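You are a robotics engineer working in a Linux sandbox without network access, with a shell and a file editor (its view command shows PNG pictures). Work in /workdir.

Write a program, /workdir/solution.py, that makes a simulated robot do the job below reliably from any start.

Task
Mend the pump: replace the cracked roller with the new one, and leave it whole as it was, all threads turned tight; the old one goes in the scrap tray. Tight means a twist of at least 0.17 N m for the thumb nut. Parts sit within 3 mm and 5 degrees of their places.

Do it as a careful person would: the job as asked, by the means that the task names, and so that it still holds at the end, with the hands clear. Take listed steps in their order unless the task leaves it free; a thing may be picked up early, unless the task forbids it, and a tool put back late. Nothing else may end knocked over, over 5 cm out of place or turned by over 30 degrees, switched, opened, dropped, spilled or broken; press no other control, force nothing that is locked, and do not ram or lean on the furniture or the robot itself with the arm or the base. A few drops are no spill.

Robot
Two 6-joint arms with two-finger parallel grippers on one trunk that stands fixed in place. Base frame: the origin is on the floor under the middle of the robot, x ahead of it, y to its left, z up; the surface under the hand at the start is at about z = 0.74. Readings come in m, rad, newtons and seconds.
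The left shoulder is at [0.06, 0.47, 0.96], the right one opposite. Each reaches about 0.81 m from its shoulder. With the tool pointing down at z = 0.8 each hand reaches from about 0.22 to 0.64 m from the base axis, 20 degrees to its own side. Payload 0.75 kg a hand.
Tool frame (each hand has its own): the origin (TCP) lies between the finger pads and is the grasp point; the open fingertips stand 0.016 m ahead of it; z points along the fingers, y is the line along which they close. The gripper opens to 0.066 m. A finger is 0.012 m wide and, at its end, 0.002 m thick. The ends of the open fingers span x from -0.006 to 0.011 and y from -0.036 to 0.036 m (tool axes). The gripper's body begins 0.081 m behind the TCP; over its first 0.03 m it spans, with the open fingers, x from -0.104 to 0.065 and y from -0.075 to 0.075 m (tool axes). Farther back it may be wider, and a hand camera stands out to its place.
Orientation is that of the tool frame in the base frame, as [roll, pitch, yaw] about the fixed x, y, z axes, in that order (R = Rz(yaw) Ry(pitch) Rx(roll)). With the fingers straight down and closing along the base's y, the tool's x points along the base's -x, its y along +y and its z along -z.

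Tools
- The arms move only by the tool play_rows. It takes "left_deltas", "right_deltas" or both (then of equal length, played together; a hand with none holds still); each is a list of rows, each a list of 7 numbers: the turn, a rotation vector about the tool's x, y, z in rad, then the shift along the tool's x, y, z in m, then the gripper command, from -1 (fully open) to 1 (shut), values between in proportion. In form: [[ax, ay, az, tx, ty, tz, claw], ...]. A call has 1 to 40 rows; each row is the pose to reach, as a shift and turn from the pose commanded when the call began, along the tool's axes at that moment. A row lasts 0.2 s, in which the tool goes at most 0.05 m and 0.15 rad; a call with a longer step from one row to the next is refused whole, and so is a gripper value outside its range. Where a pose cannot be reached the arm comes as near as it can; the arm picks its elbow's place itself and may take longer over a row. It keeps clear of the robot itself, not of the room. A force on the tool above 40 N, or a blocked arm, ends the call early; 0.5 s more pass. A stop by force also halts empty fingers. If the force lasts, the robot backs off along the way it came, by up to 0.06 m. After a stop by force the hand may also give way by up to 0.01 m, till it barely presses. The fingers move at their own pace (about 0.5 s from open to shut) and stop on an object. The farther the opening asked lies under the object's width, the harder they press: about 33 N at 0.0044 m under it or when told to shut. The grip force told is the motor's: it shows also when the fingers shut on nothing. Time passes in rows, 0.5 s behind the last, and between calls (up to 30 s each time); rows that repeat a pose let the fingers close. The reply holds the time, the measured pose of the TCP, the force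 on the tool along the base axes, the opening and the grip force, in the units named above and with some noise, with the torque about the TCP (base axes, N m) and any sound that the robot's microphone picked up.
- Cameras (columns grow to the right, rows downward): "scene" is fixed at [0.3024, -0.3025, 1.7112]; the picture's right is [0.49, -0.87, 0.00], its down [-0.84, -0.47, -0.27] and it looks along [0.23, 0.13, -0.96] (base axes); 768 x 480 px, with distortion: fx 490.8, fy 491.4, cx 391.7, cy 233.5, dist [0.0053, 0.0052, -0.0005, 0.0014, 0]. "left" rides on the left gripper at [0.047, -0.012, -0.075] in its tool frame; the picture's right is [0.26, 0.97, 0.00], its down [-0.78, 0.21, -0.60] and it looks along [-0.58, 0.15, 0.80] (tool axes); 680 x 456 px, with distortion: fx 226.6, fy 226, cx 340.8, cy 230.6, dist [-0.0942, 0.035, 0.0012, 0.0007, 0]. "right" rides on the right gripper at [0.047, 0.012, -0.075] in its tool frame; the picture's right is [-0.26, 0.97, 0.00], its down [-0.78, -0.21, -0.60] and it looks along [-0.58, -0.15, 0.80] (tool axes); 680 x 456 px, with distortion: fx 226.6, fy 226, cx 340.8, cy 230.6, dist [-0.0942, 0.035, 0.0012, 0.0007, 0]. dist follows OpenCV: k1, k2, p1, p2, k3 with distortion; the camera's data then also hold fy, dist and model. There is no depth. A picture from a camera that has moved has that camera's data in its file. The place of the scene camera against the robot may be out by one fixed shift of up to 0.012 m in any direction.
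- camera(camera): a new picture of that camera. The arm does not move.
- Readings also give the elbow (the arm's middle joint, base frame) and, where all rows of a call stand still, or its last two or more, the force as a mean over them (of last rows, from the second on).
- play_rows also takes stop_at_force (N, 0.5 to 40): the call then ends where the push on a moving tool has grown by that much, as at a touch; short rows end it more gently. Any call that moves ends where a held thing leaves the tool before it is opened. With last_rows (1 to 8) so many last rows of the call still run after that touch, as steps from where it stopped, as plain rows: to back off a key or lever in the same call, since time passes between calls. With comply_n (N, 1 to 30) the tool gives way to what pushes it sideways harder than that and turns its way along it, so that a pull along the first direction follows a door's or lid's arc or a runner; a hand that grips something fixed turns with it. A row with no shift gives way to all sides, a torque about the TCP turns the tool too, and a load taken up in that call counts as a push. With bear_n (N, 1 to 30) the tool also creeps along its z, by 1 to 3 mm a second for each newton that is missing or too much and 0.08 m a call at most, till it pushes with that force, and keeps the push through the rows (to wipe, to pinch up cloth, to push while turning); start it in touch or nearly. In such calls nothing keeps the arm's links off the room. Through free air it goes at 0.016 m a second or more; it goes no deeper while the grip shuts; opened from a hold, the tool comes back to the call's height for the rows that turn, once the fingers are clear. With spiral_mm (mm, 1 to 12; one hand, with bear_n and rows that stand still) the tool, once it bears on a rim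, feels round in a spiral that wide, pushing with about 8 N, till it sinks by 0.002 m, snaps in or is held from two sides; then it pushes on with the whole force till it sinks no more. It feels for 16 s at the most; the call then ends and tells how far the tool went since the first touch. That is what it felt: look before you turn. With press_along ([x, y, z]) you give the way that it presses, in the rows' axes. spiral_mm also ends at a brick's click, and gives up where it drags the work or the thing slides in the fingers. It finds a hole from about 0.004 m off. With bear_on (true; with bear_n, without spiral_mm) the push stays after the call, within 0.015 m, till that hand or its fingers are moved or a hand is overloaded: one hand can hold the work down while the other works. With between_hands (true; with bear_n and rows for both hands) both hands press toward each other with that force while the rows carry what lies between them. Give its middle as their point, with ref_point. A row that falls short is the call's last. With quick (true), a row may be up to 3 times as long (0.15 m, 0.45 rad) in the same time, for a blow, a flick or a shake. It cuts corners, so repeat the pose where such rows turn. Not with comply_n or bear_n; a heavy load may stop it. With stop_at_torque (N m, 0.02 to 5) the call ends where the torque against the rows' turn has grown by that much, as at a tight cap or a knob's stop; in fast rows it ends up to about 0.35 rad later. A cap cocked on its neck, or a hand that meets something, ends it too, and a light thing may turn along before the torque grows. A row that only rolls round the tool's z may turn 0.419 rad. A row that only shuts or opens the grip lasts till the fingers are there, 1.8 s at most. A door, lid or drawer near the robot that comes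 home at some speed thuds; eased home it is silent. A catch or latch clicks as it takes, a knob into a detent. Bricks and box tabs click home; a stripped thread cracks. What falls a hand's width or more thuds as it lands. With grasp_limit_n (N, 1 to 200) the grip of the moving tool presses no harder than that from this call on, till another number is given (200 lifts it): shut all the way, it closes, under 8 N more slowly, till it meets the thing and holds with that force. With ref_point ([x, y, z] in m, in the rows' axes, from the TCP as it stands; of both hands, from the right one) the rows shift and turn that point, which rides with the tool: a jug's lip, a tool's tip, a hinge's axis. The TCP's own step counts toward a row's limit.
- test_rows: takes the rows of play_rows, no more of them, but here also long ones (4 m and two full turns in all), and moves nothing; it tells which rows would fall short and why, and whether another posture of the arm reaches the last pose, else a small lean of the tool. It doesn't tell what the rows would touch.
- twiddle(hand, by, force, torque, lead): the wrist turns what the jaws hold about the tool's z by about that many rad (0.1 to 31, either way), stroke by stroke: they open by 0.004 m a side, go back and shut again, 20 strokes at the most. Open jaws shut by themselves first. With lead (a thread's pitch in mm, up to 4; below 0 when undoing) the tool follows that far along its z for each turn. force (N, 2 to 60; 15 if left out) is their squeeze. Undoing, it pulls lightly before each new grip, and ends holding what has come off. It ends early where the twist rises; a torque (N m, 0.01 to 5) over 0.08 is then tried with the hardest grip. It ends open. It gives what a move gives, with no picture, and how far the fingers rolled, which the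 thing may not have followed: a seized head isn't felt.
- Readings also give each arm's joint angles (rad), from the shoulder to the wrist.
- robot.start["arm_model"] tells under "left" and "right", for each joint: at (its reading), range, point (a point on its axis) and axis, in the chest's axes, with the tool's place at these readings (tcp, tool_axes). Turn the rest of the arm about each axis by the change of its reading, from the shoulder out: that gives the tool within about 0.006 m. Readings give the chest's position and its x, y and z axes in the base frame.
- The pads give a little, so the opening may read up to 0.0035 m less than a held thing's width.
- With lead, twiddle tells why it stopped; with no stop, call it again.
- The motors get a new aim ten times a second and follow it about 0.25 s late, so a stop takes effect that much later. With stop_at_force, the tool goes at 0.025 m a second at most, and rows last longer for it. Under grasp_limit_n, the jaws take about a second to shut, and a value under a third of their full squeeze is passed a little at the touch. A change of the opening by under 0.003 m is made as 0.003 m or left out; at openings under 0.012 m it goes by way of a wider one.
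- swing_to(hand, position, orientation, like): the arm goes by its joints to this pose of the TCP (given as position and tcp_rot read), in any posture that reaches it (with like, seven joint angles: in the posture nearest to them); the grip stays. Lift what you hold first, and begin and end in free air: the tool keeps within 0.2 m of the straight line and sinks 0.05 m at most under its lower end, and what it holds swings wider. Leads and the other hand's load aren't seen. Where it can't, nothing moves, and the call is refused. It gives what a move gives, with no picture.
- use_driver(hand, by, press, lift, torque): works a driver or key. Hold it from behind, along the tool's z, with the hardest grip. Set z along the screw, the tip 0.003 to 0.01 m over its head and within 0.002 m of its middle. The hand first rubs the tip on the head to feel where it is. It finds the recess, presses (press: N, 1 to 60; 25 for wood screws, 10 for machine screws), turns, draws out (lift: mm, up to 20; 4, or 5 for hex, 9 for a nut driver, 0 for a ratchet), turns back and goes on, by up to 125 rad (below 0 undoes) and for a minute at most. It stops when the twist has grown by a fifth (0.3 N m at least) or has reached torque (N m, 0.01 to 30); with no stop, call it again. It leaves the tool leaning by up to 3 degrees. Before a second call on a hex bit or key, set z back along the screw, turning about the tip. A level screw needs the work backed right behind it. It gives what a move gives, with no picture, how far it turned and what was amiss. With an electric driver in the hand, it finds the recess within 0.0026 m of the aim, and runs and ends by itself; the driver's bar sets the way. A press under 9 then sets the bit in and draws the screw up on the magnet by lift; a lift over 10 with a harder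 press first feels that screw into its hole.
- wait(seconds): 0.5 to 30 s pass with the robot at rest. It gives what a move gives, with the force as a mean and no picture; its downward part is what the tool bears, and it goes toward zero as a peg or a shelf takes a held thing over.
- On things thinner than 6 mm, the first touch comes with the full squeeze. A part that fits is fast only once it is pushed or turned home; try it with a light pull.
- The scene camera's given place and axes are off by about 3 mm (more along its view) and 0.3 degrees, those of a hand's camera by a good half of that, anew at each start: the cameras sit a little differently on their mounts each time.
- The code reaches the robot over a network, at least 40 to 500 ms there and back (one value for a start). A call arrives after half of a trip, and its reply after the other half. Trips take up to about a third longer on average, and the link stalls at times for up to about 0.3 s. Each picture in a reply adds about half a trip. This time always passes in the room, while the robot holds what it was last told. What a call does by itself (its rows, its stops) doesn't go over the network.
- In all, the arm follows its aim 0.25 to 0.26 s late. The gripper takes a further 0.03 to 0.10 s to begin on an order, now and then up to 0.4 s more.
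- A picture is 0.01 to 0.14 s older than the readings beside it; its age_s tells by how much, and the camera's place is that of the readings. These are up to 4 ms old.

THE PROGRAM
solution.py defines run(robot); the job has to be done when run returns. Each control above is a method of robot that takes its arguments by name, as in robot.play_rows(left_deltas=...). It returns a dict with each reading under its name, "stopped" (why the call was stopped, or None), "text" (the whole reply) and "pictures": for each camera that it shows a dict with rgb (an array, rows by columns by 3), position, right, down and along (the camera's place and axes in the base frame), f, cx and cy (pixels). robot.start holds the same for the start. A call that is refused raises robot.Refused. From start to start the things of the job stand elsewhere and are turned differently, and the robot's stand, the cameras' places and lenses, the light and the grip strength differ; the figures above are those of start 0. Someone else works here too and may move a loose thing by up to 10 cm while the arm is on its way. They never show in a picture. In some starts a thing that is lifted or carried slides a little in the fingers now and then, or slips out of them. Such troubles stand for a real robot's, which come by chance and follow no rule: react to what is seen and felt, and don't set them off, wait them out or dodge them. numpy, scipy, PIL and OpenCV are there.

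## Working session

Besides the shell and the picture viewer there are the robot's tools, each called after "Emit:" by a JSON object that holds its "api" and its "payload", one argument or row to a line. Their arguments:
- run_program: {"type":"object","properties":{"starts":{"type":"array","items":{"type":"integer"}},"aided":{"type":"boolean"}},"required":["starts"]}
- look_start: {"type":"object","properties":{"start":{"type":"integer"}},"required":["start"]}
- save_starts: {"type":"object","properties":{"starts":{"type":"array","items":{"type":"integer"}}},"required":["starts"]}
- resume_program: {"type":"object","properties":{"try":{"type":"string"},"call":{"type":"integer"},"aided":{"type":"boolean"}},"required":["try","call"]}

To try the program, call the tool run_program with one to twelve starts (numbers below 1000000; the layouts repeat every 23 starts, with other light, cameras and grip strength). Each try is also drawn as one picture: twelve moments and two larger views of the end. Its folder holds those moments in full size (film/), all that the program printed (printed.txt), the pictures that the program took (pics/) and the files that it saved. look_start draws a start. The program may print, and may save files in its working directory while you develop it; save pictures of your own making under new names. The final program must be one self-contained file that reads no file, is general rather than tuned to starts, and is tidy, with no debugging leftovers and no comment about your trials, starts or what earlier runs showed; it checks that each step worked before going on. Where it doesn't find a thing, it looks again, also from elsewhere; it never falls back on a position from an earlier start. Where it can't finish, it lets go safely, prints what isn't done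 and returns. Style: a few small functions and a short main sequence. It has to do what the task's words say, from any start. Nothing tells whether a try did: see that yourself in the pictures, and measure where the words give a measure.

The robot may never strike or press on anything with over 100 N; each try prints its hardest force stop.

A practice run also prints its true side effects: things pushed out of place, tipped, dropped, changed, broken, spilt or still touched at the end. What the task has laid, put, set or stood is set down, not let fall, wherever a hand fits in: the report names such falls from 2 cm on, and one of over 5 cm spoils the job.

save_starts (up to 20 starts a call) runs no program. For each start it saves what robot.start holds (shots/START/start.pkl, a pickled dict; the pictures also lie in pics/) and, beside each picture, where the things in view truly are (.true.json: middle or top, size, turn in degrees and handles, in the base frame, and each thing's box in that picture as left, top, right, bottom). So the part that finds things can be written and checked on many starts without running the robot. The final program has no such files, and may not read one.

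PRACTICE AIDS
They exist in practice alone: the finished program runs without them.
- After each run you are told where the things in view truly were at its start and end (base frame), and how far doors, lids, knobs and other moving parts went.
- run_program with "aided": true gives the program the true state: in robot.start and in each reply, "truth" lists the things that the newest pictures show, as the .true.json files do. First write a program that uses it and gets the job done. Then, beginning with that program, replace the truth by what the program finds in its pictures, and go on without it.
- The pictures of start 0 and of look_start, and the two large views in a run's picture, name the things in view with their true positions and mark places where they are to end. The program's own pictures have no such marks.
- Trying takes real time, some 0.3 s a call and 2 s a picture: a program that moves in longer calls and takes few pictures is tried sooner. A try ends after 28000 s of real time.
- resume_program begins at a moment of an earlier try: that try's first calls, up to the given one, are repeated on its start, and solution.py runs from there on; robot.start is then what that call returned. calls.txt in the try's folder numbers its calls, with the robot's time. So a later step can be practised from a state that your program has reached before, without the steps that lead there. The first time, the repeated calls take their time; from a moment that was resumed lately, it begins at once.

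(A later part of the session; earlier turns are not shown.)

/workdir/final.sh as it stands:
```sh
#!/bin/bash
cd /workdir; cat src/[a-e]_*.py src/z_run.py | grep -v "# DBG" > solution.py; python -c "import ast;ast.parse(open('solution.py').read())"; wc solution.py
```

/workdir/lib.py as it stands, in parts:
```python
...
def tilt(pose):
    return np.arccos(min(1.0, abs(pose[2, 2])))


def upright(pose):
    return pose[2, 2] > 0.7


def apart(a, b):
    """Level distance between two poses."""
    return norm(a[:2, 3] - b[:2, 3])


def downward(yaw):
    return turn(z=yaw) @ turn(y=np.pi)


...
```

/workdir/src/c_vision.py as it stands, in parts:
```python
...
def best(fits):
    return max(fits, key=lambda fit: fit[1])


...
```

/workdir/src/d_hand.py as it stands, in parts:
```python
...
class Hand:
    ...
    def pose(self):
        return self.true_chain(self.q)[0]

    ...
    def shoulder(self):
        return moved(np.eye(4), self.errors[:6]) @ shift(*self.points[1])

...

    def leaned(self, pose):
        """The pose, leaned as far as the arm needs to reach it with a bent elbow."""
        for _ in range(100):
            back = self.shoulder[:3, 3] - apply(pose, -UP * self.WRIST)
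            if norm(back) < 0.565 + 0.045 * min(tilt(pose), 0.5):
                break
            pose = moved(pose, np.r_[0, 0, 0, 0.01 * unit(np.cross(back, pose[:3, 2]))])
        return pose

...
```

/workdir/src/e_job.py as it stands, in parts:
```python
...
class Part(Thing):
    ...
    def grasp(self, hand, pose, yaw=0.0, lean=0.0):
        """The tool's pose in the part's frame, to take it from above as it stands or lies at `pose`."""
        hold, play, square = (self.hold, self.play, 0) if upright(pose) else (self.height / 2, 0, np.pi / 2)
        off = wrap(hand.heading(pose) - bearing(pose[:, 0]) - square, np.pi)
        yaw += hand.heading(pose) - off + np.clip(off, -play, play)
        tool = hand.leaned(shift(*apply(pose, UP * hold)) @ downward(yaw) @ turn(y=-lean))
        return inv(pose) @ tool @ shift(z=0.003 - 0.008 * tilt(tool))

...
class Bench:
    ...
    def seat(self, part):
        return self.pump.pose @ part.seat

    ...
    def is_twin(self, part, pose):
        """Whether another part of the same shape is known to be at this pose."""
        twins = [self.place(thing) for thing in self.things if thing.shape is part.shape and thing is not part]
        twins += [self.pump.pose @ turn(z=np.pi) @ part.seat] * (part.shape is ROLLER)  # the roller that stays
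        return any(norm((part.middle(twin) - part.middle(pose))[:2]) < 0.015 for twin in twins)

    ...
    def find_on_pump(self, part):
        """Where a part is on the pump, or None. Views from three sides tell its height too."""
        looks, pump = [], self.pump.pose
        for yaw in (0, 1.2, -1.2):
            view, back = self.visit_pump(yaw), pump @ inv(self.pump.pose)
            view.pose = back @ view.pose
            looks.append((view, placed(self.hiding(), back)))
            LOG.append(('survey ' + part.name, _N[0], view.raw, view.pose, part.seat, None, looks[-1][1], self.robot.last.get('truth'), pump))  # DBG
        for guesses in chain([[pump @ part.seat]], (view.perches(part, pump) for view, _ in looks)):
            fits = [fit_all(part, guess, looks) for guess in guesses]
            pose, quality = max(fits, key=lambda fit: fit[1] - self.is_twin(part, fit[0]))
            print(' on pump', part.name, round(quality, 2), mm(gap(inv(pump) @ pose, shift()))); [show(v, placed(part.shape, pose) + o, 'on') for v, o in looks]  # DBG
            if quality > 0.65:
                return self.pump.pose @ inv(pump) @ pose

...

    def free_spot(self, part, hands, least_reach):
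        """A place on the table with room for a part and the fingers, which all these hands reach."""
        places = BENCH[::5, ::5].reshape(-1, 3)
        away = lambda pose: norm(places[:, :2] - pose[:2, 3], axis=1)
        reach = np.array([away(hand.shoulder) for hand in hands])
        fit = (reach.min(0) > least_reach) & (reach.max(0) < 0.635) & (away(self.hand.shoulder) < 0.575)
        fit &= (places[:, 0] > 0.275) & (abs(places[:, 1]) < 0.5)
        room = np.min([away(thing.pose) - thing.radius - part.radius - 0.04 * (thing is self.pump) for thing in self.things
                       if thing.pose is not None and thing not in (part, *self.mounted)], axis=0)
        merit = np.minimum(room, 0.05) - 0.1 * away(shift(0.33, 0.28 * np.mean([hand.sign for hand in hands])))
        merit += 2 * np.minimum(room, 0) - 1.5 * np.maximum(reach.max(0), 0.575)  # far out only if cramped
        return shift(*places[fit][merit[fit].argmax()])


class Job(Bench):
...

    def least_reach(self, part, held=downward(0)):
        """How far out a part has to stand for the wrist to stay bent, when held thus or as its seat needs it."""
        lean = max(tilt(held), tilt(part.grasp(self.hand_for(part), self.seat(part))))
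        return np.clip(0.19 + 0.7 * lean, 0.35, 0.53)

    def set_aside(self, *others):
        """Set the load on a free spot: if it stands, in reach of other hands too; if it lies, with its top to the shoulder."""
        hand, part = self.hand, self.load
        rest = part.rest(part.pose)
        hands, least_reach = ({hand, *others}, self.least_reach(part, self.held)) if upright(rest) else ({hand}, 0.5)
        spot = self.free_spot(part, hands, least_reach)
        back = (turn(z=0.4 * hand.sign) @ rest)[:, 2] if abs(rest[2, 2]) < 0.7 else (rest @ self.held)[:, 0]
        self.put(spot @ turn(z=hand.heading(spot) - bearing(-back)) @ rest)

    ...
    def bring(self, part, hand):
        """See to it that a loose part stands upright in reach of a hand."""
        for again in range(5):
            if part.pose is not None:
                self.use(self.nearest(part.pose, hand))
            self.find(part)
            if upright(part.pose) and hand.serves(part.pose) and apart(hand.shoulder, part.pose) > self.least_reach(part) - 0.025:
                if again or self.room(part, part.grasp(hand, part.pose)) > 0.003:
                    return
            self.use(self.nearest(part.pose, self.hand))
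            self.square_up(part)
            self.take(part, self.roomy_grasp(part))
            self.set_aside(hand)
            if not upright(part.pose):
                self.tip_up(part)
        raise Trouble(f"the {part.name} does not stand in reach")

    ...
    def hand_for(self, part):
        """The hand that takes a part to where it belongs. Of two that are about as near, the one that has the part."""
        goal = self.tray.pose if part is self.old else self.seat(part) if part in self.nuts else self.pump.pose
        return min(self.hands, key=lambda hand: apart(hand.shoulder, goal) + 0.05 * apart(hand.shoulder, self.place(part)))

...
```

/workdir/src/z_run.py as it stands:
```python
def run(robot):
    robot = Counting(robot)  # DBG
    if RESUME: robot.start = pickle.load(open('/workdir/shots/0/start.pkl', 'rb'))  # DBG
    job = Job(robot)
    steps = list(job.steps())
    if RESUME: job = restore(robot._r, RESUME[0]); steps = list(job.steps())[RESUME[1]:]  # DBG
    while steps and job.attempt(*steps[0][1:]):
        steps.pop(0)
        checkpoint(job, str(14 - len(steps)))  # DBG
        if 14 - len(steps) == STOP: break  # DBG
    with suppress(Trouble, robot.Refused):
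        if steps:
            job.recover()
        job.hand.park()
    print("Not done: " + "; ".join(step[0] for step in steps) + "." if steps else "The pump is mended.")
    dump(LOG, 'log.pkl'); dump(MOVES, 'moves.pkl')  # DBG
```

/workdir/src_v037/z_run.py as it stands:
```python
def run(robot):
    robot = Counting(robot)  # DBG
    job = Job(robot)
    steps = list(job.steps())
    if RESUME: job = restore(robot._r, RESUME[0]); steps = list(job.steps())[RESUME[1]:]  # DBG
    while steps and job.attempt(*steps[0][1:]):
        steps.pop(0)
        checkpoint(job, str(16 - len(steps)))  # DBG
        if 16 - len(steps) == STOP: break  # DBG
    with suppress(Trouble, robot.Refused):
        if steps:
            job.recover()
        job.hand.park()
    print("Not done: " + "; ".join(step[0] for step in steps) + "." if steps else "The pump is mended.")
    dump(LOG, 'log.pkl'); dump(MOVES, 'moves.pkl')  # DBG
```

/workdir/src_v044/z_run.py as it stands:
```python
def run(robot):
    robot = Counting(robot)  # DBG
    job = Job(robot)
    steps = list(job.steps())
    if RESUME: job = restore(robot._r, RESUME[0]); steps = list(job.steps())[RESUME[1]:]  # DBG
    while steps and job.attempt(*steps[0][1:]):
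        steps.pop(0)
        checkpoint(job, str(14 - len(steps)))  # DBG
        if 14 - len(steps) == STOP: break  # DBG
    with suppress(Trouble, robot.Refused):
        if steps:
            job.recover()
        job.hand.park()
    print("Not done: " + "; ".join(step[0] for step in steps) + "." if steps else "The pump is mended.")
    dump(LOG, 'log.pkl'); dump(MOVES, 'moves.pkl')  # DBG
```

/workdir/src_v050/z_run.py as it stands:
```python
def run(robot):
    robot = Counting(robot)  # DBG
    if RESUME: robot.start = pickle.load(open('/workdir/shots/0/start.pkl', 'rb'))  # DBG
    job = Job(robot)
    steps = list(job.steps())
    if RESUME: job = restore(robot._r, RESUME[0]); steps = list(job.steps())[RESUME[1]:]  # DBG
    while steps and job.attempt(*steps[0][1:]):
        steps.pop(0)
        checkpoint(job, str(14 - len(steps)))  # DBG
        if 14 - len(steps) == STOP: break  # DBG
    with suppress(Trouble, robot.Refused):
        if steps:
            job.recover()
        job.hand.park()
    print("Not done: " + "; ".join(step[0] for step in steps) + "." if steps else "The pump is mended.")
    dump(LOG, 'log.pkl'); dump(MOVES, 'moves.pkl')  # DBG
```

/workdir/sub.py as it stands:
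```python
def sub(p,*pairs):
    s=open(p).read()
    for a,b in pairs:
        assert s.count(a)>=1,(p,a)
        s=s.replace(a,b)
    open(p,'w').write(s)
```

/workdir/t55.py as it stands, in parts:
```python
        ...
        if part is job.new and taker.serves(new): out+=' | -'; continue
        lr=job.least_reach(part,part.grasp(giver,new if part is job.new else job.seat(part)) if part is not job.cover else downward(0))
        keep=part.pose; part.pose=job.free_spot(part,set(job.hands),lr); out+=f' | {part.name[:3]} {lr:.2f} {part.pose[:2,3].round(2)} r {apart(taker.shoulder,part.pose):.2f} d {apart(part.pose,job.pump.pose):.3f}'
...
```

```bash
cd /workdir && python - <<'EOF'
from sub import sub
sub('src/d_hand.py',
('''    def leaned(self, pose):
''','''    def leeway(self, places, lean):
        """How much farther out places are than a hand with this lean needs, to keep its wrist bent and off the stand."""
        reach = norm(places[..., :2] - self.shoulder[:2, 3], axis=-1)
        return np.minimum(reach - np.clip(0.19 + 0.7 * lean, 0.35, 0.53), 1.5 * (places[..., 0] - 0.275 - 0.05 * lean))

    def leaned(self, pose):
'''))
sub('src/e_job.py',
('def free_spot(self, part, hands, least_reach):','def free_spot(self, part, hands, lean):'),
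('''        reach = np.array([away(hand.shoulder) for hand in hands])
        fit = (reach.min(0) > least_reach) & (reach.max(0) < 0.635) & (away(self.hand.shoulder) < 0.575)
        fit &= (places[:, 0] > 0.275) & (abs(places[:, 1]) < 0.5)
''','''        reach = np.max([away(hand.shoulder) for hand in hands], axis=0)
        fit = np.all([hand.leeway(places, lean) > 0 for hand in hands], axis=0)
        fit &= (reach < 0.635) & (away(self.hand.shoulder) < 0.575) & (abs(places[:, 1]) < 0.5)
'''),
('np.maximum(reach.max(0), 0.575)','np.maximum(reach, 0.575)'),
('''    def least_reach(self, part, held=downward(0)):
        """How far out a part has to stand for the wrist to stay bent, when held thus or as its seat needs it."""
        lean = max(tilt(held), tilt(part.grasp(self.hand_for(part), self.seat(part))))
        return np.clip(0.19 + 0.7 * lean, 0.35, 0.53)
''','''    def lean_for(self, part):
        return tilt(part.grasp(self.hand_for(part), self.seat(part)))
'''),
('''        hands, least_reach = ({hand, *others}, self.least_reach(part, self.held)) if upright(rest) else ({hand}, 0.5)
        spot = self.free_spot(part, hands, least_reach)
''','''        hands, lean = ({hand, *others}, max(tilt(self.held), self.lean_for(part))) if upright(rest) else ({hand}, 0.45)
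        spot = self.free_spot(part, hands, lean)
'''),
('apart(hand.shoulder, part.pose) > self.least_reach(part) - 0.025:','hand.leeway(part.pose[:, 3], self.lean_for(part)) > -0.025:'),
('''            pose, quality = max(fits, key=lambda fit: fit[1] - self.is_twin(part, fit[0]))
''','''            pose, quality = best((pose, 0 if self.is_twin(part, pose) else quality) for pose, quality in fits)
'''))
sub('t55.py',('lr=job.least_reach(part,part.grasp(giver,new if part is job.new else job.seat(part)) if part is not job.cover else downward(0))','lr=max(job.lean_for(part),tilt(part.grasp(giver,new if part is job.new else job.seat(part))) if part is not job.cover else 0)+.03'))
EOF
./b.sh ""; python t55.py | cut -d'|' -f1-3 | sed 's/ pump.*r \[/ r [/' ; ./v.sh 054_start4470 4 5 | grep -v "find cover" | cut -c1-130 | sed -n 3,32p; grep -h "   T " runs/054_start4470/dbg.txt | tr ';' '\n' | grep "cover" | uniq
```

```text
0 r [0.77, 0.58] | new 0.24 [0.33 0.  ] r 0.54 d 0.247 0.072 0.087 | - 
1 r [0.56, 0.64] | - | cra 0.27 [ 0.29 -0.05] r 0.48 d 0.173 0.018 0.002 
2 r [0.73, 0.58] | new 0.06 [0.33 0.  ] r 0.54 d 0.212 0.038 0.054 | - 
3 r [0.59, 0.69] | - | cra 0.50 [0.31 0.  ] r 0.53 d 0.190 0.037 0.037 
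4 r [0.73, 0.51] | new 0.47 [0.32 0.  ] r 0.54 d 0.202 0.037 0.045 | - 
5 r [0.67, 0.57] | new 0.17 [0.29 0.04] r 0.56 d 0.201 0.037 0.042 | - 
6 r [0.68, 0.57] | new 0.03 [0.3  0.03] r 0.55 d 0.197 0.037 0.039 | - 
7 r [0.57, 0.68] | - | cra 0.53 [0.31 0.  ] r 0.53 d 0.179 0.037 0.034 
8 r [0.67, 0.58] | new 0.07 [0.28 0.01] r 0.53 d 0.198 0.037 0.044 | - 
9 r [0.68, 0.56] | new 0.03 [0.3  0.03] r 0.55 d 0.198 0.034 0.050 | - 
10 r [0.56, 0.63] | - | cra 0.25 [ 0.29 -0.05] r 0.48 d 0.164 0.009 -0.002 
11 r [0.72, 0.58] | new 0.13 [0.33 0.  ] r 0.54 d 0.203 0.037 0.047 | - 
12 r [0.74, 0.6] | new 0.12 [0.33 0.  ] r 0.54 d 0.227 0.053 0.069 | - 
13 r [0.67, 0.58] | new 0.09 [0.29 0.02] r 0.54 d 0.198 0.036 0.046 | - 
14 r [0.68, 0.57] | new 0.37 [0.3  0.03] r 0.55 d 0.201 0.037 0.043 | - 
15 r [0.61, 0.6] | - | - 
16 r [0.7, 0.56] | new 0.12 [0.31 0.02] r 0.55 d 0.197 0.037 0.040 | cra 0.63 [0.31 0.  ] r 0.53 d 0.187 0.037 0.037 
17 r [0.67, 0.55] | new 0.06 [0.28 0.04] r 0.56 d 0.201 0.037 0.045 | - 
18 r [0.68, 0.54] | new 0.27 [0.29 0.04] r 0.56 d 0.201 0.027 0.055 | - 
19 r [0.57, 0.54] | new 0.07 [0.28 0.1 ] r 0.61 d 0.145 0.001 0.028! | - 
20 r [0.64, 0.58] | new 0.07 [0.28 0.06] r 0.57 d 0.193 0.037 0.044 | - 
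21 r [0.69, 0.57] | new 0.05 [0.3  0.01] r 0.54 d 0.200 0.041 0.054 | - 
22 r [0.74, 0.59] | new 0.09 [0.33 0.  ] r 0.54 d 0.218 0.044 0.056 | - 
0.09615463235764658 0.0721
 [0.85 0.85] sight [0.3 -1.3 -0.5][-0.3 0.2 -0.5] 0.85 chi 4 [0.7 1.5 -2.9] [0.7 1.5 -24.9] [-0.3 -1.8 0. ] [0.2 -1.3 0.2] [0.2 -1
gripped t 506.6 p [476.9 -54.7 858.1] op 0.0117 F [5. 4. 5.] gf 32.7
 risen 0.0174 t 508.8 p [475.1 -56.1 875.5] op 0.0111 F [7.4 7.7 -1.6] gf 33.4
 risen 0.0206 t 510.7 p [472.7 -57.9 878.7] op 0.0111 F [-6.2 -6. -6. ] gf 33.1
 risen 0.0260 t 512.7 p [471.3 -59.5 884.1] op 0.0111 F [13.4 11.7 0. ] gf 32.6
 measure cover [3.3 0.9 1.2][-0.2 -3.1 -0.9] 0.39
! DROP cover
Trouble: injected drop.
trouble t 516.0 p [461.7 -106.6 935.2] op 0.0 F [18.1 16.1 1.4] gf 24.6
 [0.92 0.92] sight [0.4 -0.3 0.3][0.1 -0. -0.1] 0.92 chi 0
 [0.95 0.95] sight [0.1 0.2 -0.4][-0.2 0.1 0.1] 0.95 chi 0 [0.5 -0.5 -13.3] [0.1 -0.8 -2.2]
grope t 531.7 p [476.9 -53.1 879. ] op 0.0362 F [5.5 5.9 9.4] gf 2.1
grope t 533.3 p [477. -52.9 878.9] op 0.0362 F [-3.4 -4.6 7.5] gf 1.7
grope t 534.8 p [476.7 -53.1 879. ] op 0.0359 F [7.1 7.6 10. ] gf 0.5
grope t 536.4 p [476.9 -53.1 878.8] op 0.036 F [2.6 2.8 10.3] gf 0.9
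grope t 538.2 p [473.9 -52.8 879. ] op 0.0287 F [-8.7 -7.1 5.5] gf 2.6
grope t 539.8 p [471.9 -51.4 879. ] op 0.0207 F [-6.9 -5.1 8. ] gf 3.7
grope t 541.5 p [474.9 -52.8 872.6] op 0.0 F [-5.5 -3. 1.9] gf 25.9
Trouble: the cover is nowhere to be seen.
trouble t 675.0 p [253.6 -256.4 933.3] op 0.066 F [5.7 4.7 3.1] gf 0.0
 [0.92 0.92] sight [0.3 -0.3 0.6][0.1 0.3 -0.1] 0.92 chi 2
 [0.94 0.94] sight [-0.2 0.5 -0.2][-0.1 -0.2 0.1] 0.94 chi 0 [-0. 0.4 -12.3] [-2. -0.7 -5. ] [-1.7 0.1 -5. ] [-2.1 0.2 -4.5] [-3.4
Trouble: stopped in row 5 (right hand): the held thing left the tool.
trouble t 697.5 p [479.4 -54.3 881.4] op 0.0366 F [-6.7 -6.3 -2.3] gf 2.0 ['stopped in row 5 (right hand): the held thing left the
 [0.93 0.91] sight [0. -0.4 0.1][0.1 -0.1 -0.1] 0.93 chi 0
 [0.91 0.91] sight [-0. 0.1 0. ][-0. 0. 0.1] 0.91 chi 0 [1.5 0.3 -4.6] [-0.1 -0.1 -4. ] [-0.1 -0.1 -4.1] [-0.2 -0.1 -4. ] [-0.2 -0
grope t 724.4 p [477.3 -53.8 880.8] op 0.0352 F [6.9 8. 18.3] gf 0.1
grope t 726.0 p [477.1 -53.9 880.7] op 0.0355 F [-6.1 -3.4 15.2] gf 0.1
grope t 727.5 p [477. -53.9 880.7] op 0.0355 F [6.9 7.4 19.3] gf 0.2
grope t 729.1 p [477.2 -53.8 880.7] op 0.0354 F [8.8 9.5 20.2] gf 0.0
   T pump cover [0.466, -0.058, 0.841] -83.0 0
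   T pump cover [0.465, -0.059, 0.841] -83.0 0
   T pump cover [0.461, -0.058, 0.851] -76.0 21
   T pump cover [0.442, -0.059, 0.856] -86.0 62
   T pump cover [0.449, -0.059, 0.856] -83.0 53
   T pump cover [0.463, -0.058, 0.853] -76.0 35
   T pump cover [0.463, -0.058, 0.853] -76.0 34
```

```bash
cd /workdir && rm -f runs/054_*/log.pkl; ./final.sh && cp solution.py final_v055.py && rm -rf src_v055 && cp -r src src_v055 && awk 'length>130' solution.py
```

```text
 1245  7636 62096 solution.py
```

Emit:
{"api": "run_program", "payload": {
  "starts": [4831,4840,4844,4849,4838,4841,4833,4837,4832,4836,4839,4843]
}}

```text
start 4831: the program ran to its end; ended at 1021 s after 469 calls; force stops 0; side effects: none; picture: runs/055_start4831/film.png
truly, at the start (base frame, m): dosing pump housing middle [0.429, 0.052, 0.801], turned -135.0 degrees; pump roller middle [0.445, 0.06, 0.82], turned -135.0 degrees; new roller middle [0.603, 0.219, 0.751], turned 87.0 degrees; roller bridge middle [0.433, 0.048, 0.84], turned -135.0 degrees; pump cover middle [0.433, 0.048, 0.841], turned -135.0 degrees; thumb nut middle [0.476, 0.091, 0.86], turned -135.0 degrees; thumb nut middle [0.39, 0.005, 0.86], turned -135.0 degrees; cracked roller middle [0.421, 0.036, 0.82], turned -135.0 degrees; scrap tray top [0.525, -0.239, 0.744], turned -85.0 degrees; doser spares board middle [0.531, 0.244, 0.75], turned -90.0 degrees; scrap tray middle [0.525, -0.239, 0.752], turned -85.0 degrees
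truly, at the end (base frame, m): dosing pump housing middle [0.429, 0.056, 0.801], turned -133.0 degrees; pump roller middle [0.445, 0.064, 0.82], turned -133.0 degrees; new roller middle [0.422, 0.039, 0.82], turned -111.0 degrees; roller bridge middle [0.434, 0.051, 0.84], turned -133.0 degrees; pump cover middle [0.434, 0.051, 0.841], turned -133.0 degrees; thumb nut middle [0.475, 0.096, 0.86], turned -170.0 degrees; thumb nut middle [0.392, 0.007, 0.86], turned -162.0 degrees; cracked roller middle [0.526, -0.241, 0.758], turned -115.0 degrees; scrap tray top [0.525, -0.239, 0.744], turned -85.0 degrees; scrap tray middle [0.525, -0.239, 0.752], turned -85.0 degrees; doser spares board middle [0.531, 0.244, 0.75], turned -90.0 degrees
Trouble: the bridge is not where it should be.
The pump is mended.

start 4840: the program ran to its end; ended at 820 s after 400 calls; force stops 0; side effects: none; picture: runs/055_start4840/film.png
truly, at the start (base frame, m): dosing pump housing middle [0.417, 0.053, 0.801], turned -144.0 degrees; pump roller middle [0.434, 0.058, 0.82], turned -144.0 degrees; new roller middle [0.553, 0.267, 0.762], turned 52.0 degrees; roller bridge middle [0.421, 0.048, 0.84], turned -144.0 degrees; pump cover middle [0.421, 0.048, 0.841], turned -144.0 degrees; thumb nut middle [0.47, 0.084, 0.86], turned -144.0 degrees; thumb nut middle [0.371, 0.012, 0.86], turned -144.0 degrees; cracked roller middle [0.407, 0.038, 0.82], turned -144.0 degrees; scrap tray top [0.497, -0.268, 0.744], turned -87.0 degrees; scrap tray middle [0.497, -0.268, 0.752], turned -87.0 degrees; doser spares board middle [0.501, 0.236, 0.75], turned -108.0 degrees
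truly, at the end (base frame, m): dosing pump housing middle [0.416, 0.055, 0.801], turned -144.0 degrees; pump roller middle [0.433, 0.061, 0.82], turned -144.0 degrees; new roller middle [0.406, 0.04, 0.82], turned 101.0 degrees; roller bridge middle [0.42, 0.05, 0.84], turned -144.0 degrees; pump cover middle [0.418, 0.05, 0.841], turned -144.0 degrees; thumb nut middle [0.468, 0.086, 0.86], turned -173.0 degrees; thumb nut middle [0.37, 0.014, 0.86], turned -155.0 degrees; cracked roller middle [0.5, -0.27, 0.758], turned 58.0 degrees; scrap tray top [0.497, -0.268, 0.744], turned -87.0 degrees; scrap tray middle [0.497, -0.268, 0.752], turned -87.0 degrees; doser spares board middle [0.501, 0.236, 0.75], turned -108.0 degrees
The pump is mended.

start 4844: the program ran to its end; ended at 1046 s after 537 calls; force stops 0; side effects: none; picture: runs/055_start4844/film.png
truly, at the start (base frame, m): dosing pump housing middle [0.464, -0.077, 0.801], turned -102.0 degrees; pump roller middle [0.474, -0.062, 0.82], turned -102.0 degrees; new roller middle [0.597, 0.102, 0.751], turned -97.0 degrees; roller bridge middle [0.47, -0.078, 0.84], turned -102.0 degrees; pump cover middle [0.47, -0.078, 0.841], turned -102.0 degrees; thumb nut middle [0.482, -0.019, 0.86], turned -102.0 degrees; thumb nut middle [0.458, -0.138, 0.86], turned -102.0 degrees; cracked roller middle [0.467, -0.095, 0.82], turned -102.0 degrees; scrap tray top [0.561, -0.343, 0.744], turned -88.0 degrees; doser spares board middle [0.526, 0.146, 0.75], turned -100.0 degrees; scrap tray middle [0.561, -0.343, 0.752], turned -88.0 degrees
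truly, at the end (base frame, m): dosing pump housing middle [0.454, -0.076, 0.801], turned -92.0 degrees; pump roller middle [0.461, -0.059, 0.82], turned -93.0 degrees; new roller middle [0.46, -0.093, 0.82], turned -169.0 degrees; roller bridge middle [0.461, -0.076, 0.84], turned -92.0 degrees; pump cover middle [0.459, -0.076, 0.841], turned -92.0 degrees; thumb nut middle [0.462, -0.015, 0.86], turned -125.0 degrees; thumb nut middle [0.458, -0.137, 0.86], turned -129.0 degrees; cracked roller middle [0.567, -0.341, 0.758], turned -170.0 degrees; scrap tray top [0.561, -0.343, 0.744], turned -88.0 degrees; scrap tray middle [0.561, -0.343, 0.752], turned -88.0 degrees; doser spares board middle [0.526, 0.146, 0.75], turned -100.0 degrees
The pump is mended.

start 4849: the program ran to its end; ended at 839 s after 408 calls; force stops 0; side effects: none; picture: runs/055_start4849/film.png
truly, at the start (base frame, m): dosing pump housing middle [0.355, -0.016, 0.801], turned -140.0 degrees; pump roller middle [0.372, -0.01, 0.82], turned -140.0 degrees; new roller middle [0.578, 0.223, 0.762], turned 91.0 degrees; roller bridge middle [0.359, -0.021, 0.84], turned -140.0 degrees; pump cover middle [0.359, -0.021, 0.841], turned -140.0 degrees; thumb nut middle [0.406, 0.018, 0.86], turned -140.0 degrees; thumb nut middle [0.312, -0.06, 0.86], turned -140.0 degrees; cracked roller middle [0.345, -0.032, 0.82], turned -140.0 degrees; scrap tray top [0.549, -0.264, 0.744], turned -88.0 degrees; scrap tray middle [0.549, -0.264, 0.752], turned -88.0 degrees; doser spares board middle [0.53, 0.239, 0.75], turned -78.0 degrees
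truly, at the end (base frame, m): dosing pump housing middle [0.355, -0.015, 0.801], turned -139.0 degrees; pump roller middle [0.372, -0.009, 0.82], turned -139.0 degrees; new roller middle [0.346, -0.031, 0.82], turned 38.0 degrees; roller bridge middle [0.36, -0.019, 0.84], turned -139.0 degrees; pump cover middle [0.358, -0.02, 0.841], turned -139.0 degrees; thumb nut middle [0.405, 0.02, 0.86], turned 179.0 degrees; thumb nut middle [0.313, -0.06, 0.86], turned -179.0 degrees; cracked roller middle [0.547, -0.262, 0.758], turned -167.0 degrees; scrap tray top [0.549, -0.264, 0.744], turned -88.0 degrees; scrap tray middle [0.549, -0.264, 0.752], turned -88.0 degrees; doser spares board middle [0.53, 0.239, 0.75], turned -78.0 degrees
The pump is mended.

start 4838: the program ran to its end; ended at 1305 s after 687 calls; force stops 1, the hardest at 40 N; side effects: none; picture: runs/055_start4838/film.png
truly, at the start (base frame, m): dosing pump housing middle [0.46, -0.059, 0.801], turned -83.0 degrees; pump roller middle [0.464, -0.041, 0.82], turned -83.0 degrees; new roller middle [0.563, 0.263, 0.751], turned -10.0 degrees; roller bridge middle [0.466, -0.058, 0.84], turned -83.0 degrees; pump cover middle [0.466, -0.058, 0.841], turned -83.0 degrees; thumb nut middle [0.458, 0.002, 0.86], turned -83.0 degrees; thumb nut middle [0.473, -0.119, 0.86], turned -83.0 degrees; cracked roller middle [0.468, -0.075, 0.82], turned -83.0 degrees; scrap tray top [0.546, -0.304, 0.744], turned -87.0 degrees; doser spares board middle [0.548, 0.196, 0.75], turned -97.0 degrees; scrap tray middle [0.546, -0.304, 0.752], turned -87.0 degrees
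truly, at the end (base frame, m): dosing pump housing middle [0.459, -0.059, 0.801], turned -82.0 degrees; pump roller middle [0.462, -0.041, 0.82], turned -82.0 degrees; new roller middle [0.467, -0.075, 0.82], turned 117.0 degrees; roller bridge middle [0.465, -0.058, 0.84], turned -82.0 degrees; pump cover middle [0.465, -0.058, 0.841], turned -82.0 degrees; thumb nut middle [0.456, 0.002, 0.86], turned -134.0 degrees; cracked roller middle [0.547, -0.299, 0.758], turned -152.0 degrees; scrap tray middle [0.546, -0.304, 0.752], turned -87.0 degrees; doser spares board middle [0.548, 0.196, 0.75], turned -97.0 degrees
The pump is mended.

start 4841: the program ran to its end; ended at 1237 s after 588 calls; force stops 0; side effects: none; picture: runs/055_start4841/film.png
truly, at the start (base frame, m): dosing pump housing middle [0.503, -0.094, 0.801], turned -123.0 degrees; pump roller middle [0.518, -0.083, 0.82], turned -123.0 degrees; new roller middle [0.589, 0.212, 0.751], turned -156.0 degrees; roller bridge middle [0.508, -0.098, 0.84], turned -123.0 degrees; pump cover middle [0.508, -0.098, 0.841], turned -123.0 degrees; thumb nut middle [0.541, -0.046, 0.86], turned -123.0 degrees; thumb nut middle [0.475, -0.149, 0.86], turned -123.0 degrees; cracked roller middle [0.499, -0.112, 0.82], turned -123.0 degrees; scrap tray top [0.546, -0.308, 0.744], turned -90.0 degrees; doser spares board middle [0.633, 0.147, 0.75], turned -60.0 degrees; scrap tray middle [0.546, -0.308, 0.752], turned -90.0 degrees
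truly, at the end (base frame, m): dosing pump housing middle [0.504, -0.095, 0.801], turned -124.0 degrees; pump roller middle [0.519, -0.084, 0.82], turned -124.0 degrees; new roller middle [0.5, -0.112, 0.82], turned 157.0 degrees; roller bridge middle [0.509, -0.098, 0.84], turned -124.0 degrees; pump cover middle [0.509, -0.099, 0.841], turned -125.0 degrees; thumb nut middle [0.543, -0.048, 0.86], turned -148.0 degrees; thumb nut middle [0.474, -0.148, 0.86], turned -131.0 degrees; cracked roller middle [0.55, -0.305, 0.758], turned -152.0 degrees; scrap tray top [0.546, -0.308, 0.744], turned -90.0 degrees; scrap tray middle [0.546, -0.308, 0.752], turned -90.0 degrees
Trouble: stopped in row 10 (right hand): the held thing left the tool; the commanded pose is now the measured one.
The pump is mended.

start 4833: the program ran to its end; ended at 1272 s after 554 calls; force stops 0; side effects: none; picture: runs/055_start4833/film.png
truly, at the start (base frame, m): dosing pump housing middle [0.482, 0.067, 0.801], turned -73.0 degrees; pump roller middle [0.482, 0.085, 0.82], turned -73.0 degrees; new roller middle [0.615, 0.249, 0.754], turned -167.0 degrees; roller bridge middle [0.487, 0.069, 0.84], turned -73.0 degrees; pump cover middle [0.487, 0.069, 0.841], turned -73.0 degrees; thumb nut middle [0.469, 0.127, 0.86], turned -73.0 degrees; thumb nut middle [0.506, 0.011, 0.86], turned -73.0 degrees; cracked roller middle [0.493, 0.052, 0.82], turned -73.0 degrees; scrap tray top [0.55, -0.223, 0.744], turned -80.0 degrees; scrap tray middle [0.55, -0.223, 0.752], turned -80.0 degrees; doser spares board middle [0.587, 0.339, 0.75], turned -97.0 degrees
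truly, at the end (base frame, m): dosing pump housing middle [0.478, 0.067, 0.801], turned -76.0 degrees; pump roller middle [0.48, 0.085, 0.82], turned -77.0 degrees; new roller middle [0.488, 0.052, 0.82], turned 146.0 degrees; roller bridge middle [0.484, 0.068, 0.84], turned -76.0 degrees; pump cover middle [0.483, 0.069, 0.841], turned -76.0 degrees; thumb nut middle [0.469, 0.127, 0.86], turned -84.0 degrees; thumb nut middle [0.498, 0.009, 0.86], turned -99.0 degrees; cracked roller middle [0.555, -0.225, 0.758], turned -104.0 degrees; scrap tray top [0.55, -0.223, 0.744], turned -80.0 degrees; doser spares board middle [0.587, 0.339, 0.75], turned -97.0 degrees; scrap tray middle [0.55, -0.223, 0.752], turned -80.0 degrees
The pump is mended.

start 4837: the program ran to its end; ended at 1222 s after 585 calls; force stops 0; side effects: none; picture: runs/055_start4837/film.png
truly, at the start (base frame, m): dosing pump housing middle [0.471, 0.067, 0.801], turned -29.0 degrees; pump roller middle [0.459, 0.08, 0.82], turned -29.0 degrees; new roller middle [0.56, 0.306, 0.751], turned -108.0 degrees; roller bridge middle [0.474, 0.072, 0.84], turned -29.0 degrees; pump cover middle [0.474, 0.072, 0.841], turned -29.0 degrees; thumb nut middle [0.421, 0.101, 0.86], turned -29.0 degrees; thumb nut middle [0.528, 0.043, 0.86], turned -29.0 degrees; cracked roller middle [0.489, 0.064, 0.82], turned -29.0 degrees; scrap tray top [0.623, -0.267, 0.744], turned -97.0 degrees; scrap tray middle [0.623, -0.267, 0.752], turned -97.0 degrees
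truly, at the end (base frame, m): dosing pump housing middle [0.47, 0.067, 0.801], turned -30.0 degrees; pump roller middle [0.458, 0.081, 0.82], turned -30.0 degrees; new roller middle [0.487, 0.064, 0.82], turned -143.0 degrees; roller bridge middle [0.473, 0.073, 0.84], turned -30.0 degrees; pump cover middle [0.472, 0.072, 0.841], turned -30.0 degrees; thumb nut middle [0.42, 0.103, 0.86], turned -57.0 degrees; thumb nut middle [0.525, 0.042, 0.86], turned -31.0 degrees; cracked roller middle [0.623, -0.263, 0.758], turned -88.0 degrees; scrap tray top [0.623, -0.267, 0.744], turned -97.0 degrees; doser spares board middle [0.621, 0.271, 0.75], turned -107.0 degrees; scrap tray middle [0.623, -0.267, 0.752], turned -97.0 degrees
The pump is mended.

start 4832: the program ran to its end; ended at 1065 s after 553 calls; force stops 0; side effects: none; picture: runs/055_start4832/film.png
truly, at the start (base frame, m): dosing pump housing middle [0.507, -0.104, 0.801], turned -118.0 degrees; pump roller middle [0.521, -0.091, 0.82], turned -118.0 degrees; new roller middle [0.471, 0.215, 0.751], turned -119.0 degrees; roller bridge middle [0.513, -0.107, 0.84], turned -118.0 degrees; pump cover middle [0.513, -0.107, 0.841], turned -118.0 degrees; thumb nut middle [0.541, -0.053, 0.86], turned -118.0 degrees; thumb nut middle [0.484, -0.16, 0.86], turned -118.0 degrees; cracked roller middle [0.505, -0.122, 0.82], turned -118.0 degrees; scrap tray top [0.51, -0.39, 0.744], turned -107.0 degrees; doser spares board middle [0.536, 0.158, 0.75], turned -95.0 degrees; scrap tray middle [0.51, -0.39, 0.752], turned -107.0 degrees
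truly, at the end (base frame, m): dosing pump housing middle [0.503, -0.104, 0.801], turned -116.0 degrees; pump roller middle [0.516, -0.091, 0.82], turned -117.0 degrees; new roller middle [0.501, -0.122, 0.82], turned -114.0 degrees; roller bridge middle [0.509, -0.107, 0.84], turned -116.0 degrees; pump cover middle [0.508, -0.106, 0.841], turned -116.0 degrees; thumb nut middle [0.535, -0.051, 0.86], turned -167.0 degrees; thumb nut middle [0.482, -0.161, 0.86], turned -129.0 degrees; cracked roller middle [0.516, -0.388, 0.758], turned -158.0 degrees; scrap tray top [0.51, -0.39, 0.744], turned -107.0 degrees; scrap tray middle [0.51, -0.39, 0.752], turned -107.0 degrees; doser spares board middle [0.536, 0.158, 0.75], turned -95.0 degrees
The pump is mended.

start 4836: the program ran to its end; ended at 1097 s after 563 calls; force stops 0; side effects: none; picture: runs/055_start4836/film.png
truly, at the start (base frame, m): dosing pump housing middle [0.465, -0.069, 0.801], turned -140.0 degrees; pump roller middle [0.482, -0.062, 0.82], turned -140.0 degrees; new roller middle [0.537, 0.207, 0.751], turned 11.0 degrees; roller bridge middle [0.468, -0.073, 0.84], turned -140.0 degrees; pump cover middle [0.468, -0.073, 0.841], turned -140.0 degrees; thumb nut middle [0.515, -0.034, 0.86], turned -140.0 degrees; thumb nut middle [0.422, -0.113, 0.86], turned -140.0 degrees; cracked roller middle [0.455, -0.084, 0.82], turned -140.0 degrees; scrap tray top [0.62, -0.39, 0.744], turned -99.0 degrees; doser spares board middle [0.587, 0.131, 0.75], turned -86.0 degrees
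truly, at the end (base frame, m): dosing pump housing middle [0.465, -0.069, 0.801], turned -140.0 degrees; pump roller middle [0.482, -0.063, 0.82], turned -140.0 degrees; new roller middle [0.456, -0.085, 0.82], turned -48.0 degrees; roller bridge middle [0.469, -0.074, 0.84], turned -140.0 degrees; pump cover middle [0.469, -0.074, 0.841], turned -141.0 degrees; thumb nut middle [0.516, -0.035, 0.86], turned -166.0 degrees; thumb nut middle [0.422, -0.113, 0.86], turned -157.0 degrees; cracked roller middle [0.623, -0.39, 0.758], turned -178.0 degrees; scrap tray top [0.62, -0.39, 0.744], turned -99.0 degrees; scrap tray middle [0.62, -0.39, 0.752], turned -99.0 degrees
The pump is mended.

start 4839: the program ran to its end; ended at 845 s after 422 calls; force stops 0; side effects: none; picture: runs/055_start4839/film.png
truly, at the start (base frame, m): dosing pump housing middle [0.456, -0.087, 0.801], turned -63.0 degrees; pump roller middle [0.454, -0.069, 0.82], turned -63.0 degrees; new roller middle [0.581, 0.268, 0.751], turned -175.0 degrees; roller bridge middle [0.462, -0.084, 0.84], turned -63.0 degrees; pump cover middle [0.462, -0.084, 0.841], turned -63.0 degrees; thumb nut middle [0.434, -0.03, 0.86], turned -63.0 degrees; thumb nut middle [0.49, -0.138, 0.86], turned -63.0 degrees; cracked roller middle [0.47, -0.099, 0.82], turned -63.0 degrees; scrap tray top [0.575, -0.302, 0.744], turned -66.0 degrees; scrap tray middle [0.575, -0.302, 0.752], turned -66.0 degrees
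truly, at the end (base frame, m): dosing pump housing middle [0.455, -0.09, 0.801], turned -64.0 degrees; pump roller middle [0.453, -0.072, 0.82], turned -64.0 degrees; new roller middle [0.468, -0.102, 0.82], turned -89.0 degrees; roller bridge middle [0.461, -0.087, 0.84], turned -64.0 degrees; pump cover middle [0.461, -0.087, 0.841], turned -64.0 degrees; thumb nut middle [0.434, -0.032, 0.86], turned -79.0 degrees; thumb nut middle [0.487, -0.142, 0.86], turned -96.0 degrees; cracked roller middle [0.58, -0.301, 0.758], turned -153.0 degrees; scrap tray top [0.575, -0.302, 0.744], turned -66.0 degrees; scrap tray middle [0.575, -0.302, 0.752], turned -66.0 degrees; doser spares board middle [0.581, 0.192, 0.75], turned -92.0 degrees
The pump is mended.

start 4843: the program ran to its end; ended at 1071 s after 525 calls; force stops 0; side effects: none; picture: runs/055_start4843/film.png
truly, at the start (base frame, m): dosing pump housing middle [0.464, -0.068, 0.801], turned -52.0 degrees; pump roller middle [0.458, -0.051, 0.82], turned -52.0 degrees; new roller middle [0.496, 0.188, 0.762], turned -161.0 degrees; roller bridge middle [0.469, -0.064, 0.84], turned -52.0 degrees; pump cover middle [0.469, -0.064, 0.841], turned -52.0 degrees; thumb nut middle [0.431, -0.016, 0.86], turned -52.0 degrees; thumb nut middle [0.507, -0.112, 0.86], turned -52.0 degrees; cracked roller middle [0.48, -0.078, 0.82], turned -52.0 degrees; scrap tray top [0.5, -0.299, 0.744], turned -117.0 degrees; scrap tray middle [0.5, -0.299, 0.752], turned -117.0 degrees; doser spares board middle [0.522, 0.214, 0.75], turned -81.0 degrees
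truly, at the end (base frame, m): dosing pump housing middle [0.456, -0.072, 0.801], turned -46.0 degrees; pump roller middle [0.449, -0.056, 0.82], turned -46.0 degrees; new roller middle [0.473, -0.08, 0.82], turned -129.0 degrees; roller bridge middle [0.461, -0.068, 0.84], turned -46.0 degrees; pump cover middle [0.461, -0.068, 0.841], turned -46.0 degrees; thumb nut middle [0.418, -0.025, 0.86], turned -69.0 degrees; thumb nut middle [0.503, -0.112, 0.86], turned -104.0 degrees; cracked roller middle [0.506, -0.298, 0.758], turned -146.0 degrees; scrap tray top [0.5, -0.299, 0.744], turned -117.0 degrees; scrap tray middle [0.5, -0.299, 0.752], turned -117.0 degrees; doser spares board middle [0.522, 0.214, 0.75], turned -81.0 degrees
The pump is mended.
```

```bash
cd /workdir && cmp solution.py final_v055.py && wc -l solution.py && ls runs | tail -15 && cat runs/055_start4841/printed.txt | head -30; echo ---; cat runs/055_start4838/printed.txt | head -30; ls runs/055_start4838
```

```text
1245 solution.py
054_start4470
054_start4476
054_start4481
055_start4831
055_start4832
055_start4833
055_start4836
055_start4837
055_start4838
055_start4839
055_start4840
055_start4841
055_start4843
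055_start4844
055_start4849
Trouble: stopped in row 10 (right hand): the held thing left the tool; the commanded pose is now the measured one.
The pump is mended.
---
The pump is mended.
calls.txt
film
film.png
pics
printed.txt
solution.py
```

View /workdir/runs/055_start4838/film.png

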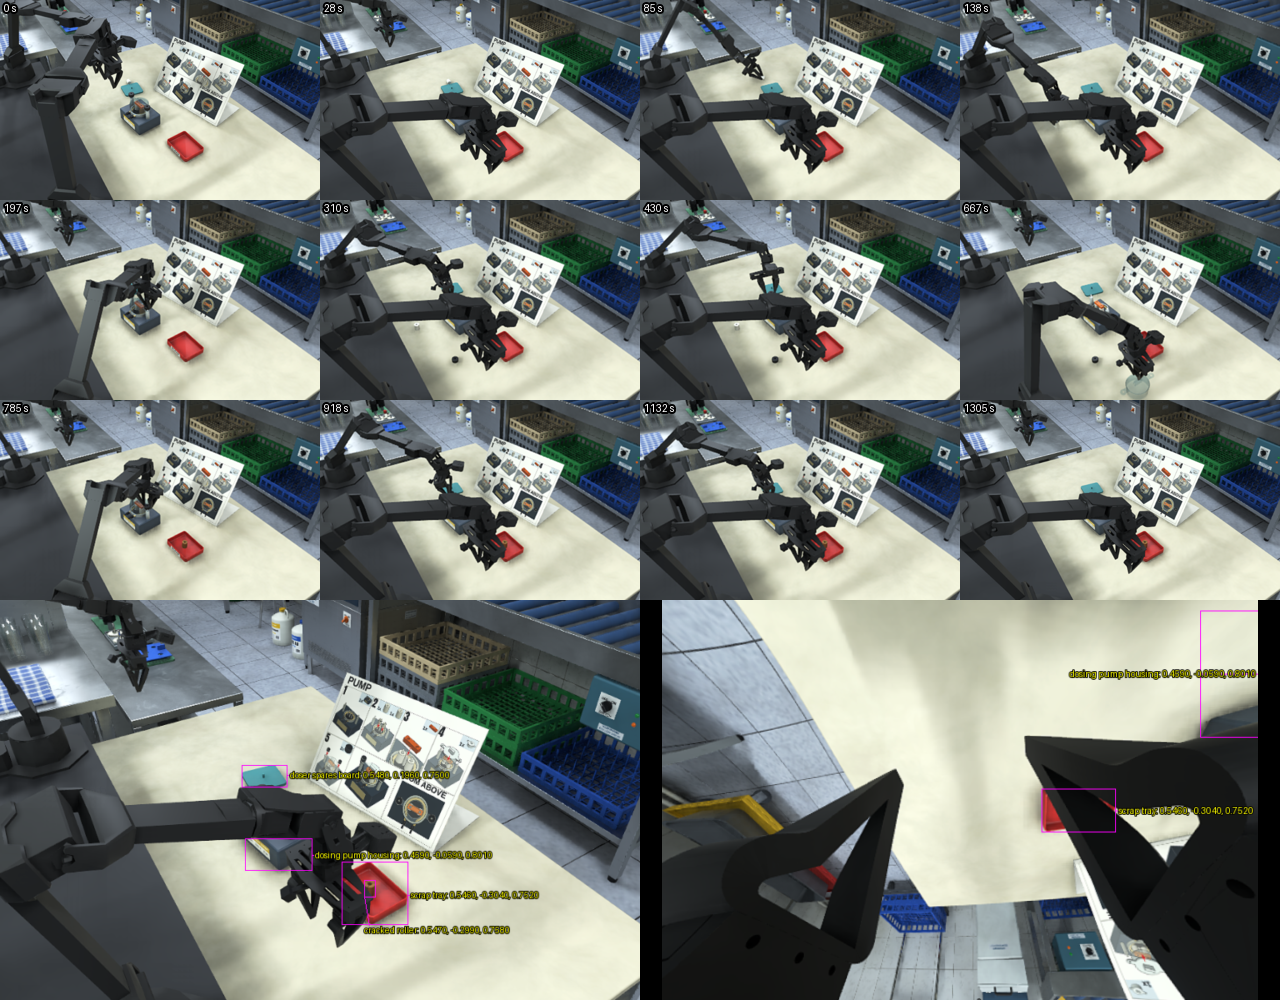

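```bash
cd /workdir && ls runs/055_start4838/pics | grep png | tail -8; tail -30 runs/055_start4838/calls.txt | cut -c1-220; echo; grep -n -i "stop\|force" runs/055_start4838/calls.txt | cut -c1-260 | head -20; echo; grep -n -i "left the tool" runs/055_start4841/calls.txt | cut -c1-260
```

```text
713_left.png
716_left.png
721_left.png
725_left.png
730_left.png
736_left.png
741_right.png
743_right.png
658 1262.0 s play_rows
659 1262.2 s camera
660 1263.8 s play_rows
661 1265.4 s play_rows
662 1267.2 s play_rows
663 1269.0 s play_rows
664 1269.1 s camera
665 1270.8 s play_rows
666 1272.6 s play_rows
667 1274.2 s play_rows
668 1274.3 s camera
669 1276.0 s play_rows
670 1277.6 s play_rows
671 1279.3 s play_rows
672 1281.1 s play_rows
673 1281.2 s camera
674 1282.9 s play_rows
675 1284.5 s play_rows
676 1286.3 s play_rows
677 1288.1 s play_rows
678 1290.5 s play_rows
679 1290.6 s camera
680 1292.5 s play_rows
681 1293.3 s swing_to
682 1295.4 s swing_to
683 1300.0 s play_rows
684 1300.0 s camera
685 1302.4 s play_rows
686 1302.5 s camera
687 1304.9 s swing_to
```

```bash
cd /workdir && python3 -c "
from PIL import Image
fs=['736_left','741_right','743_right']
ims=[Image.open(f'runs/055_start4838/pics/{f}.png') for f in fs]
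W=sum(i.width for i in ims);o=Image.new('RGB',(W,ims[0].height));x=0
for i in ims:o.paste(i,(x,0));x+=i.width
o.save('/tmp/e4838.png')"
```

```text
(no output)
```

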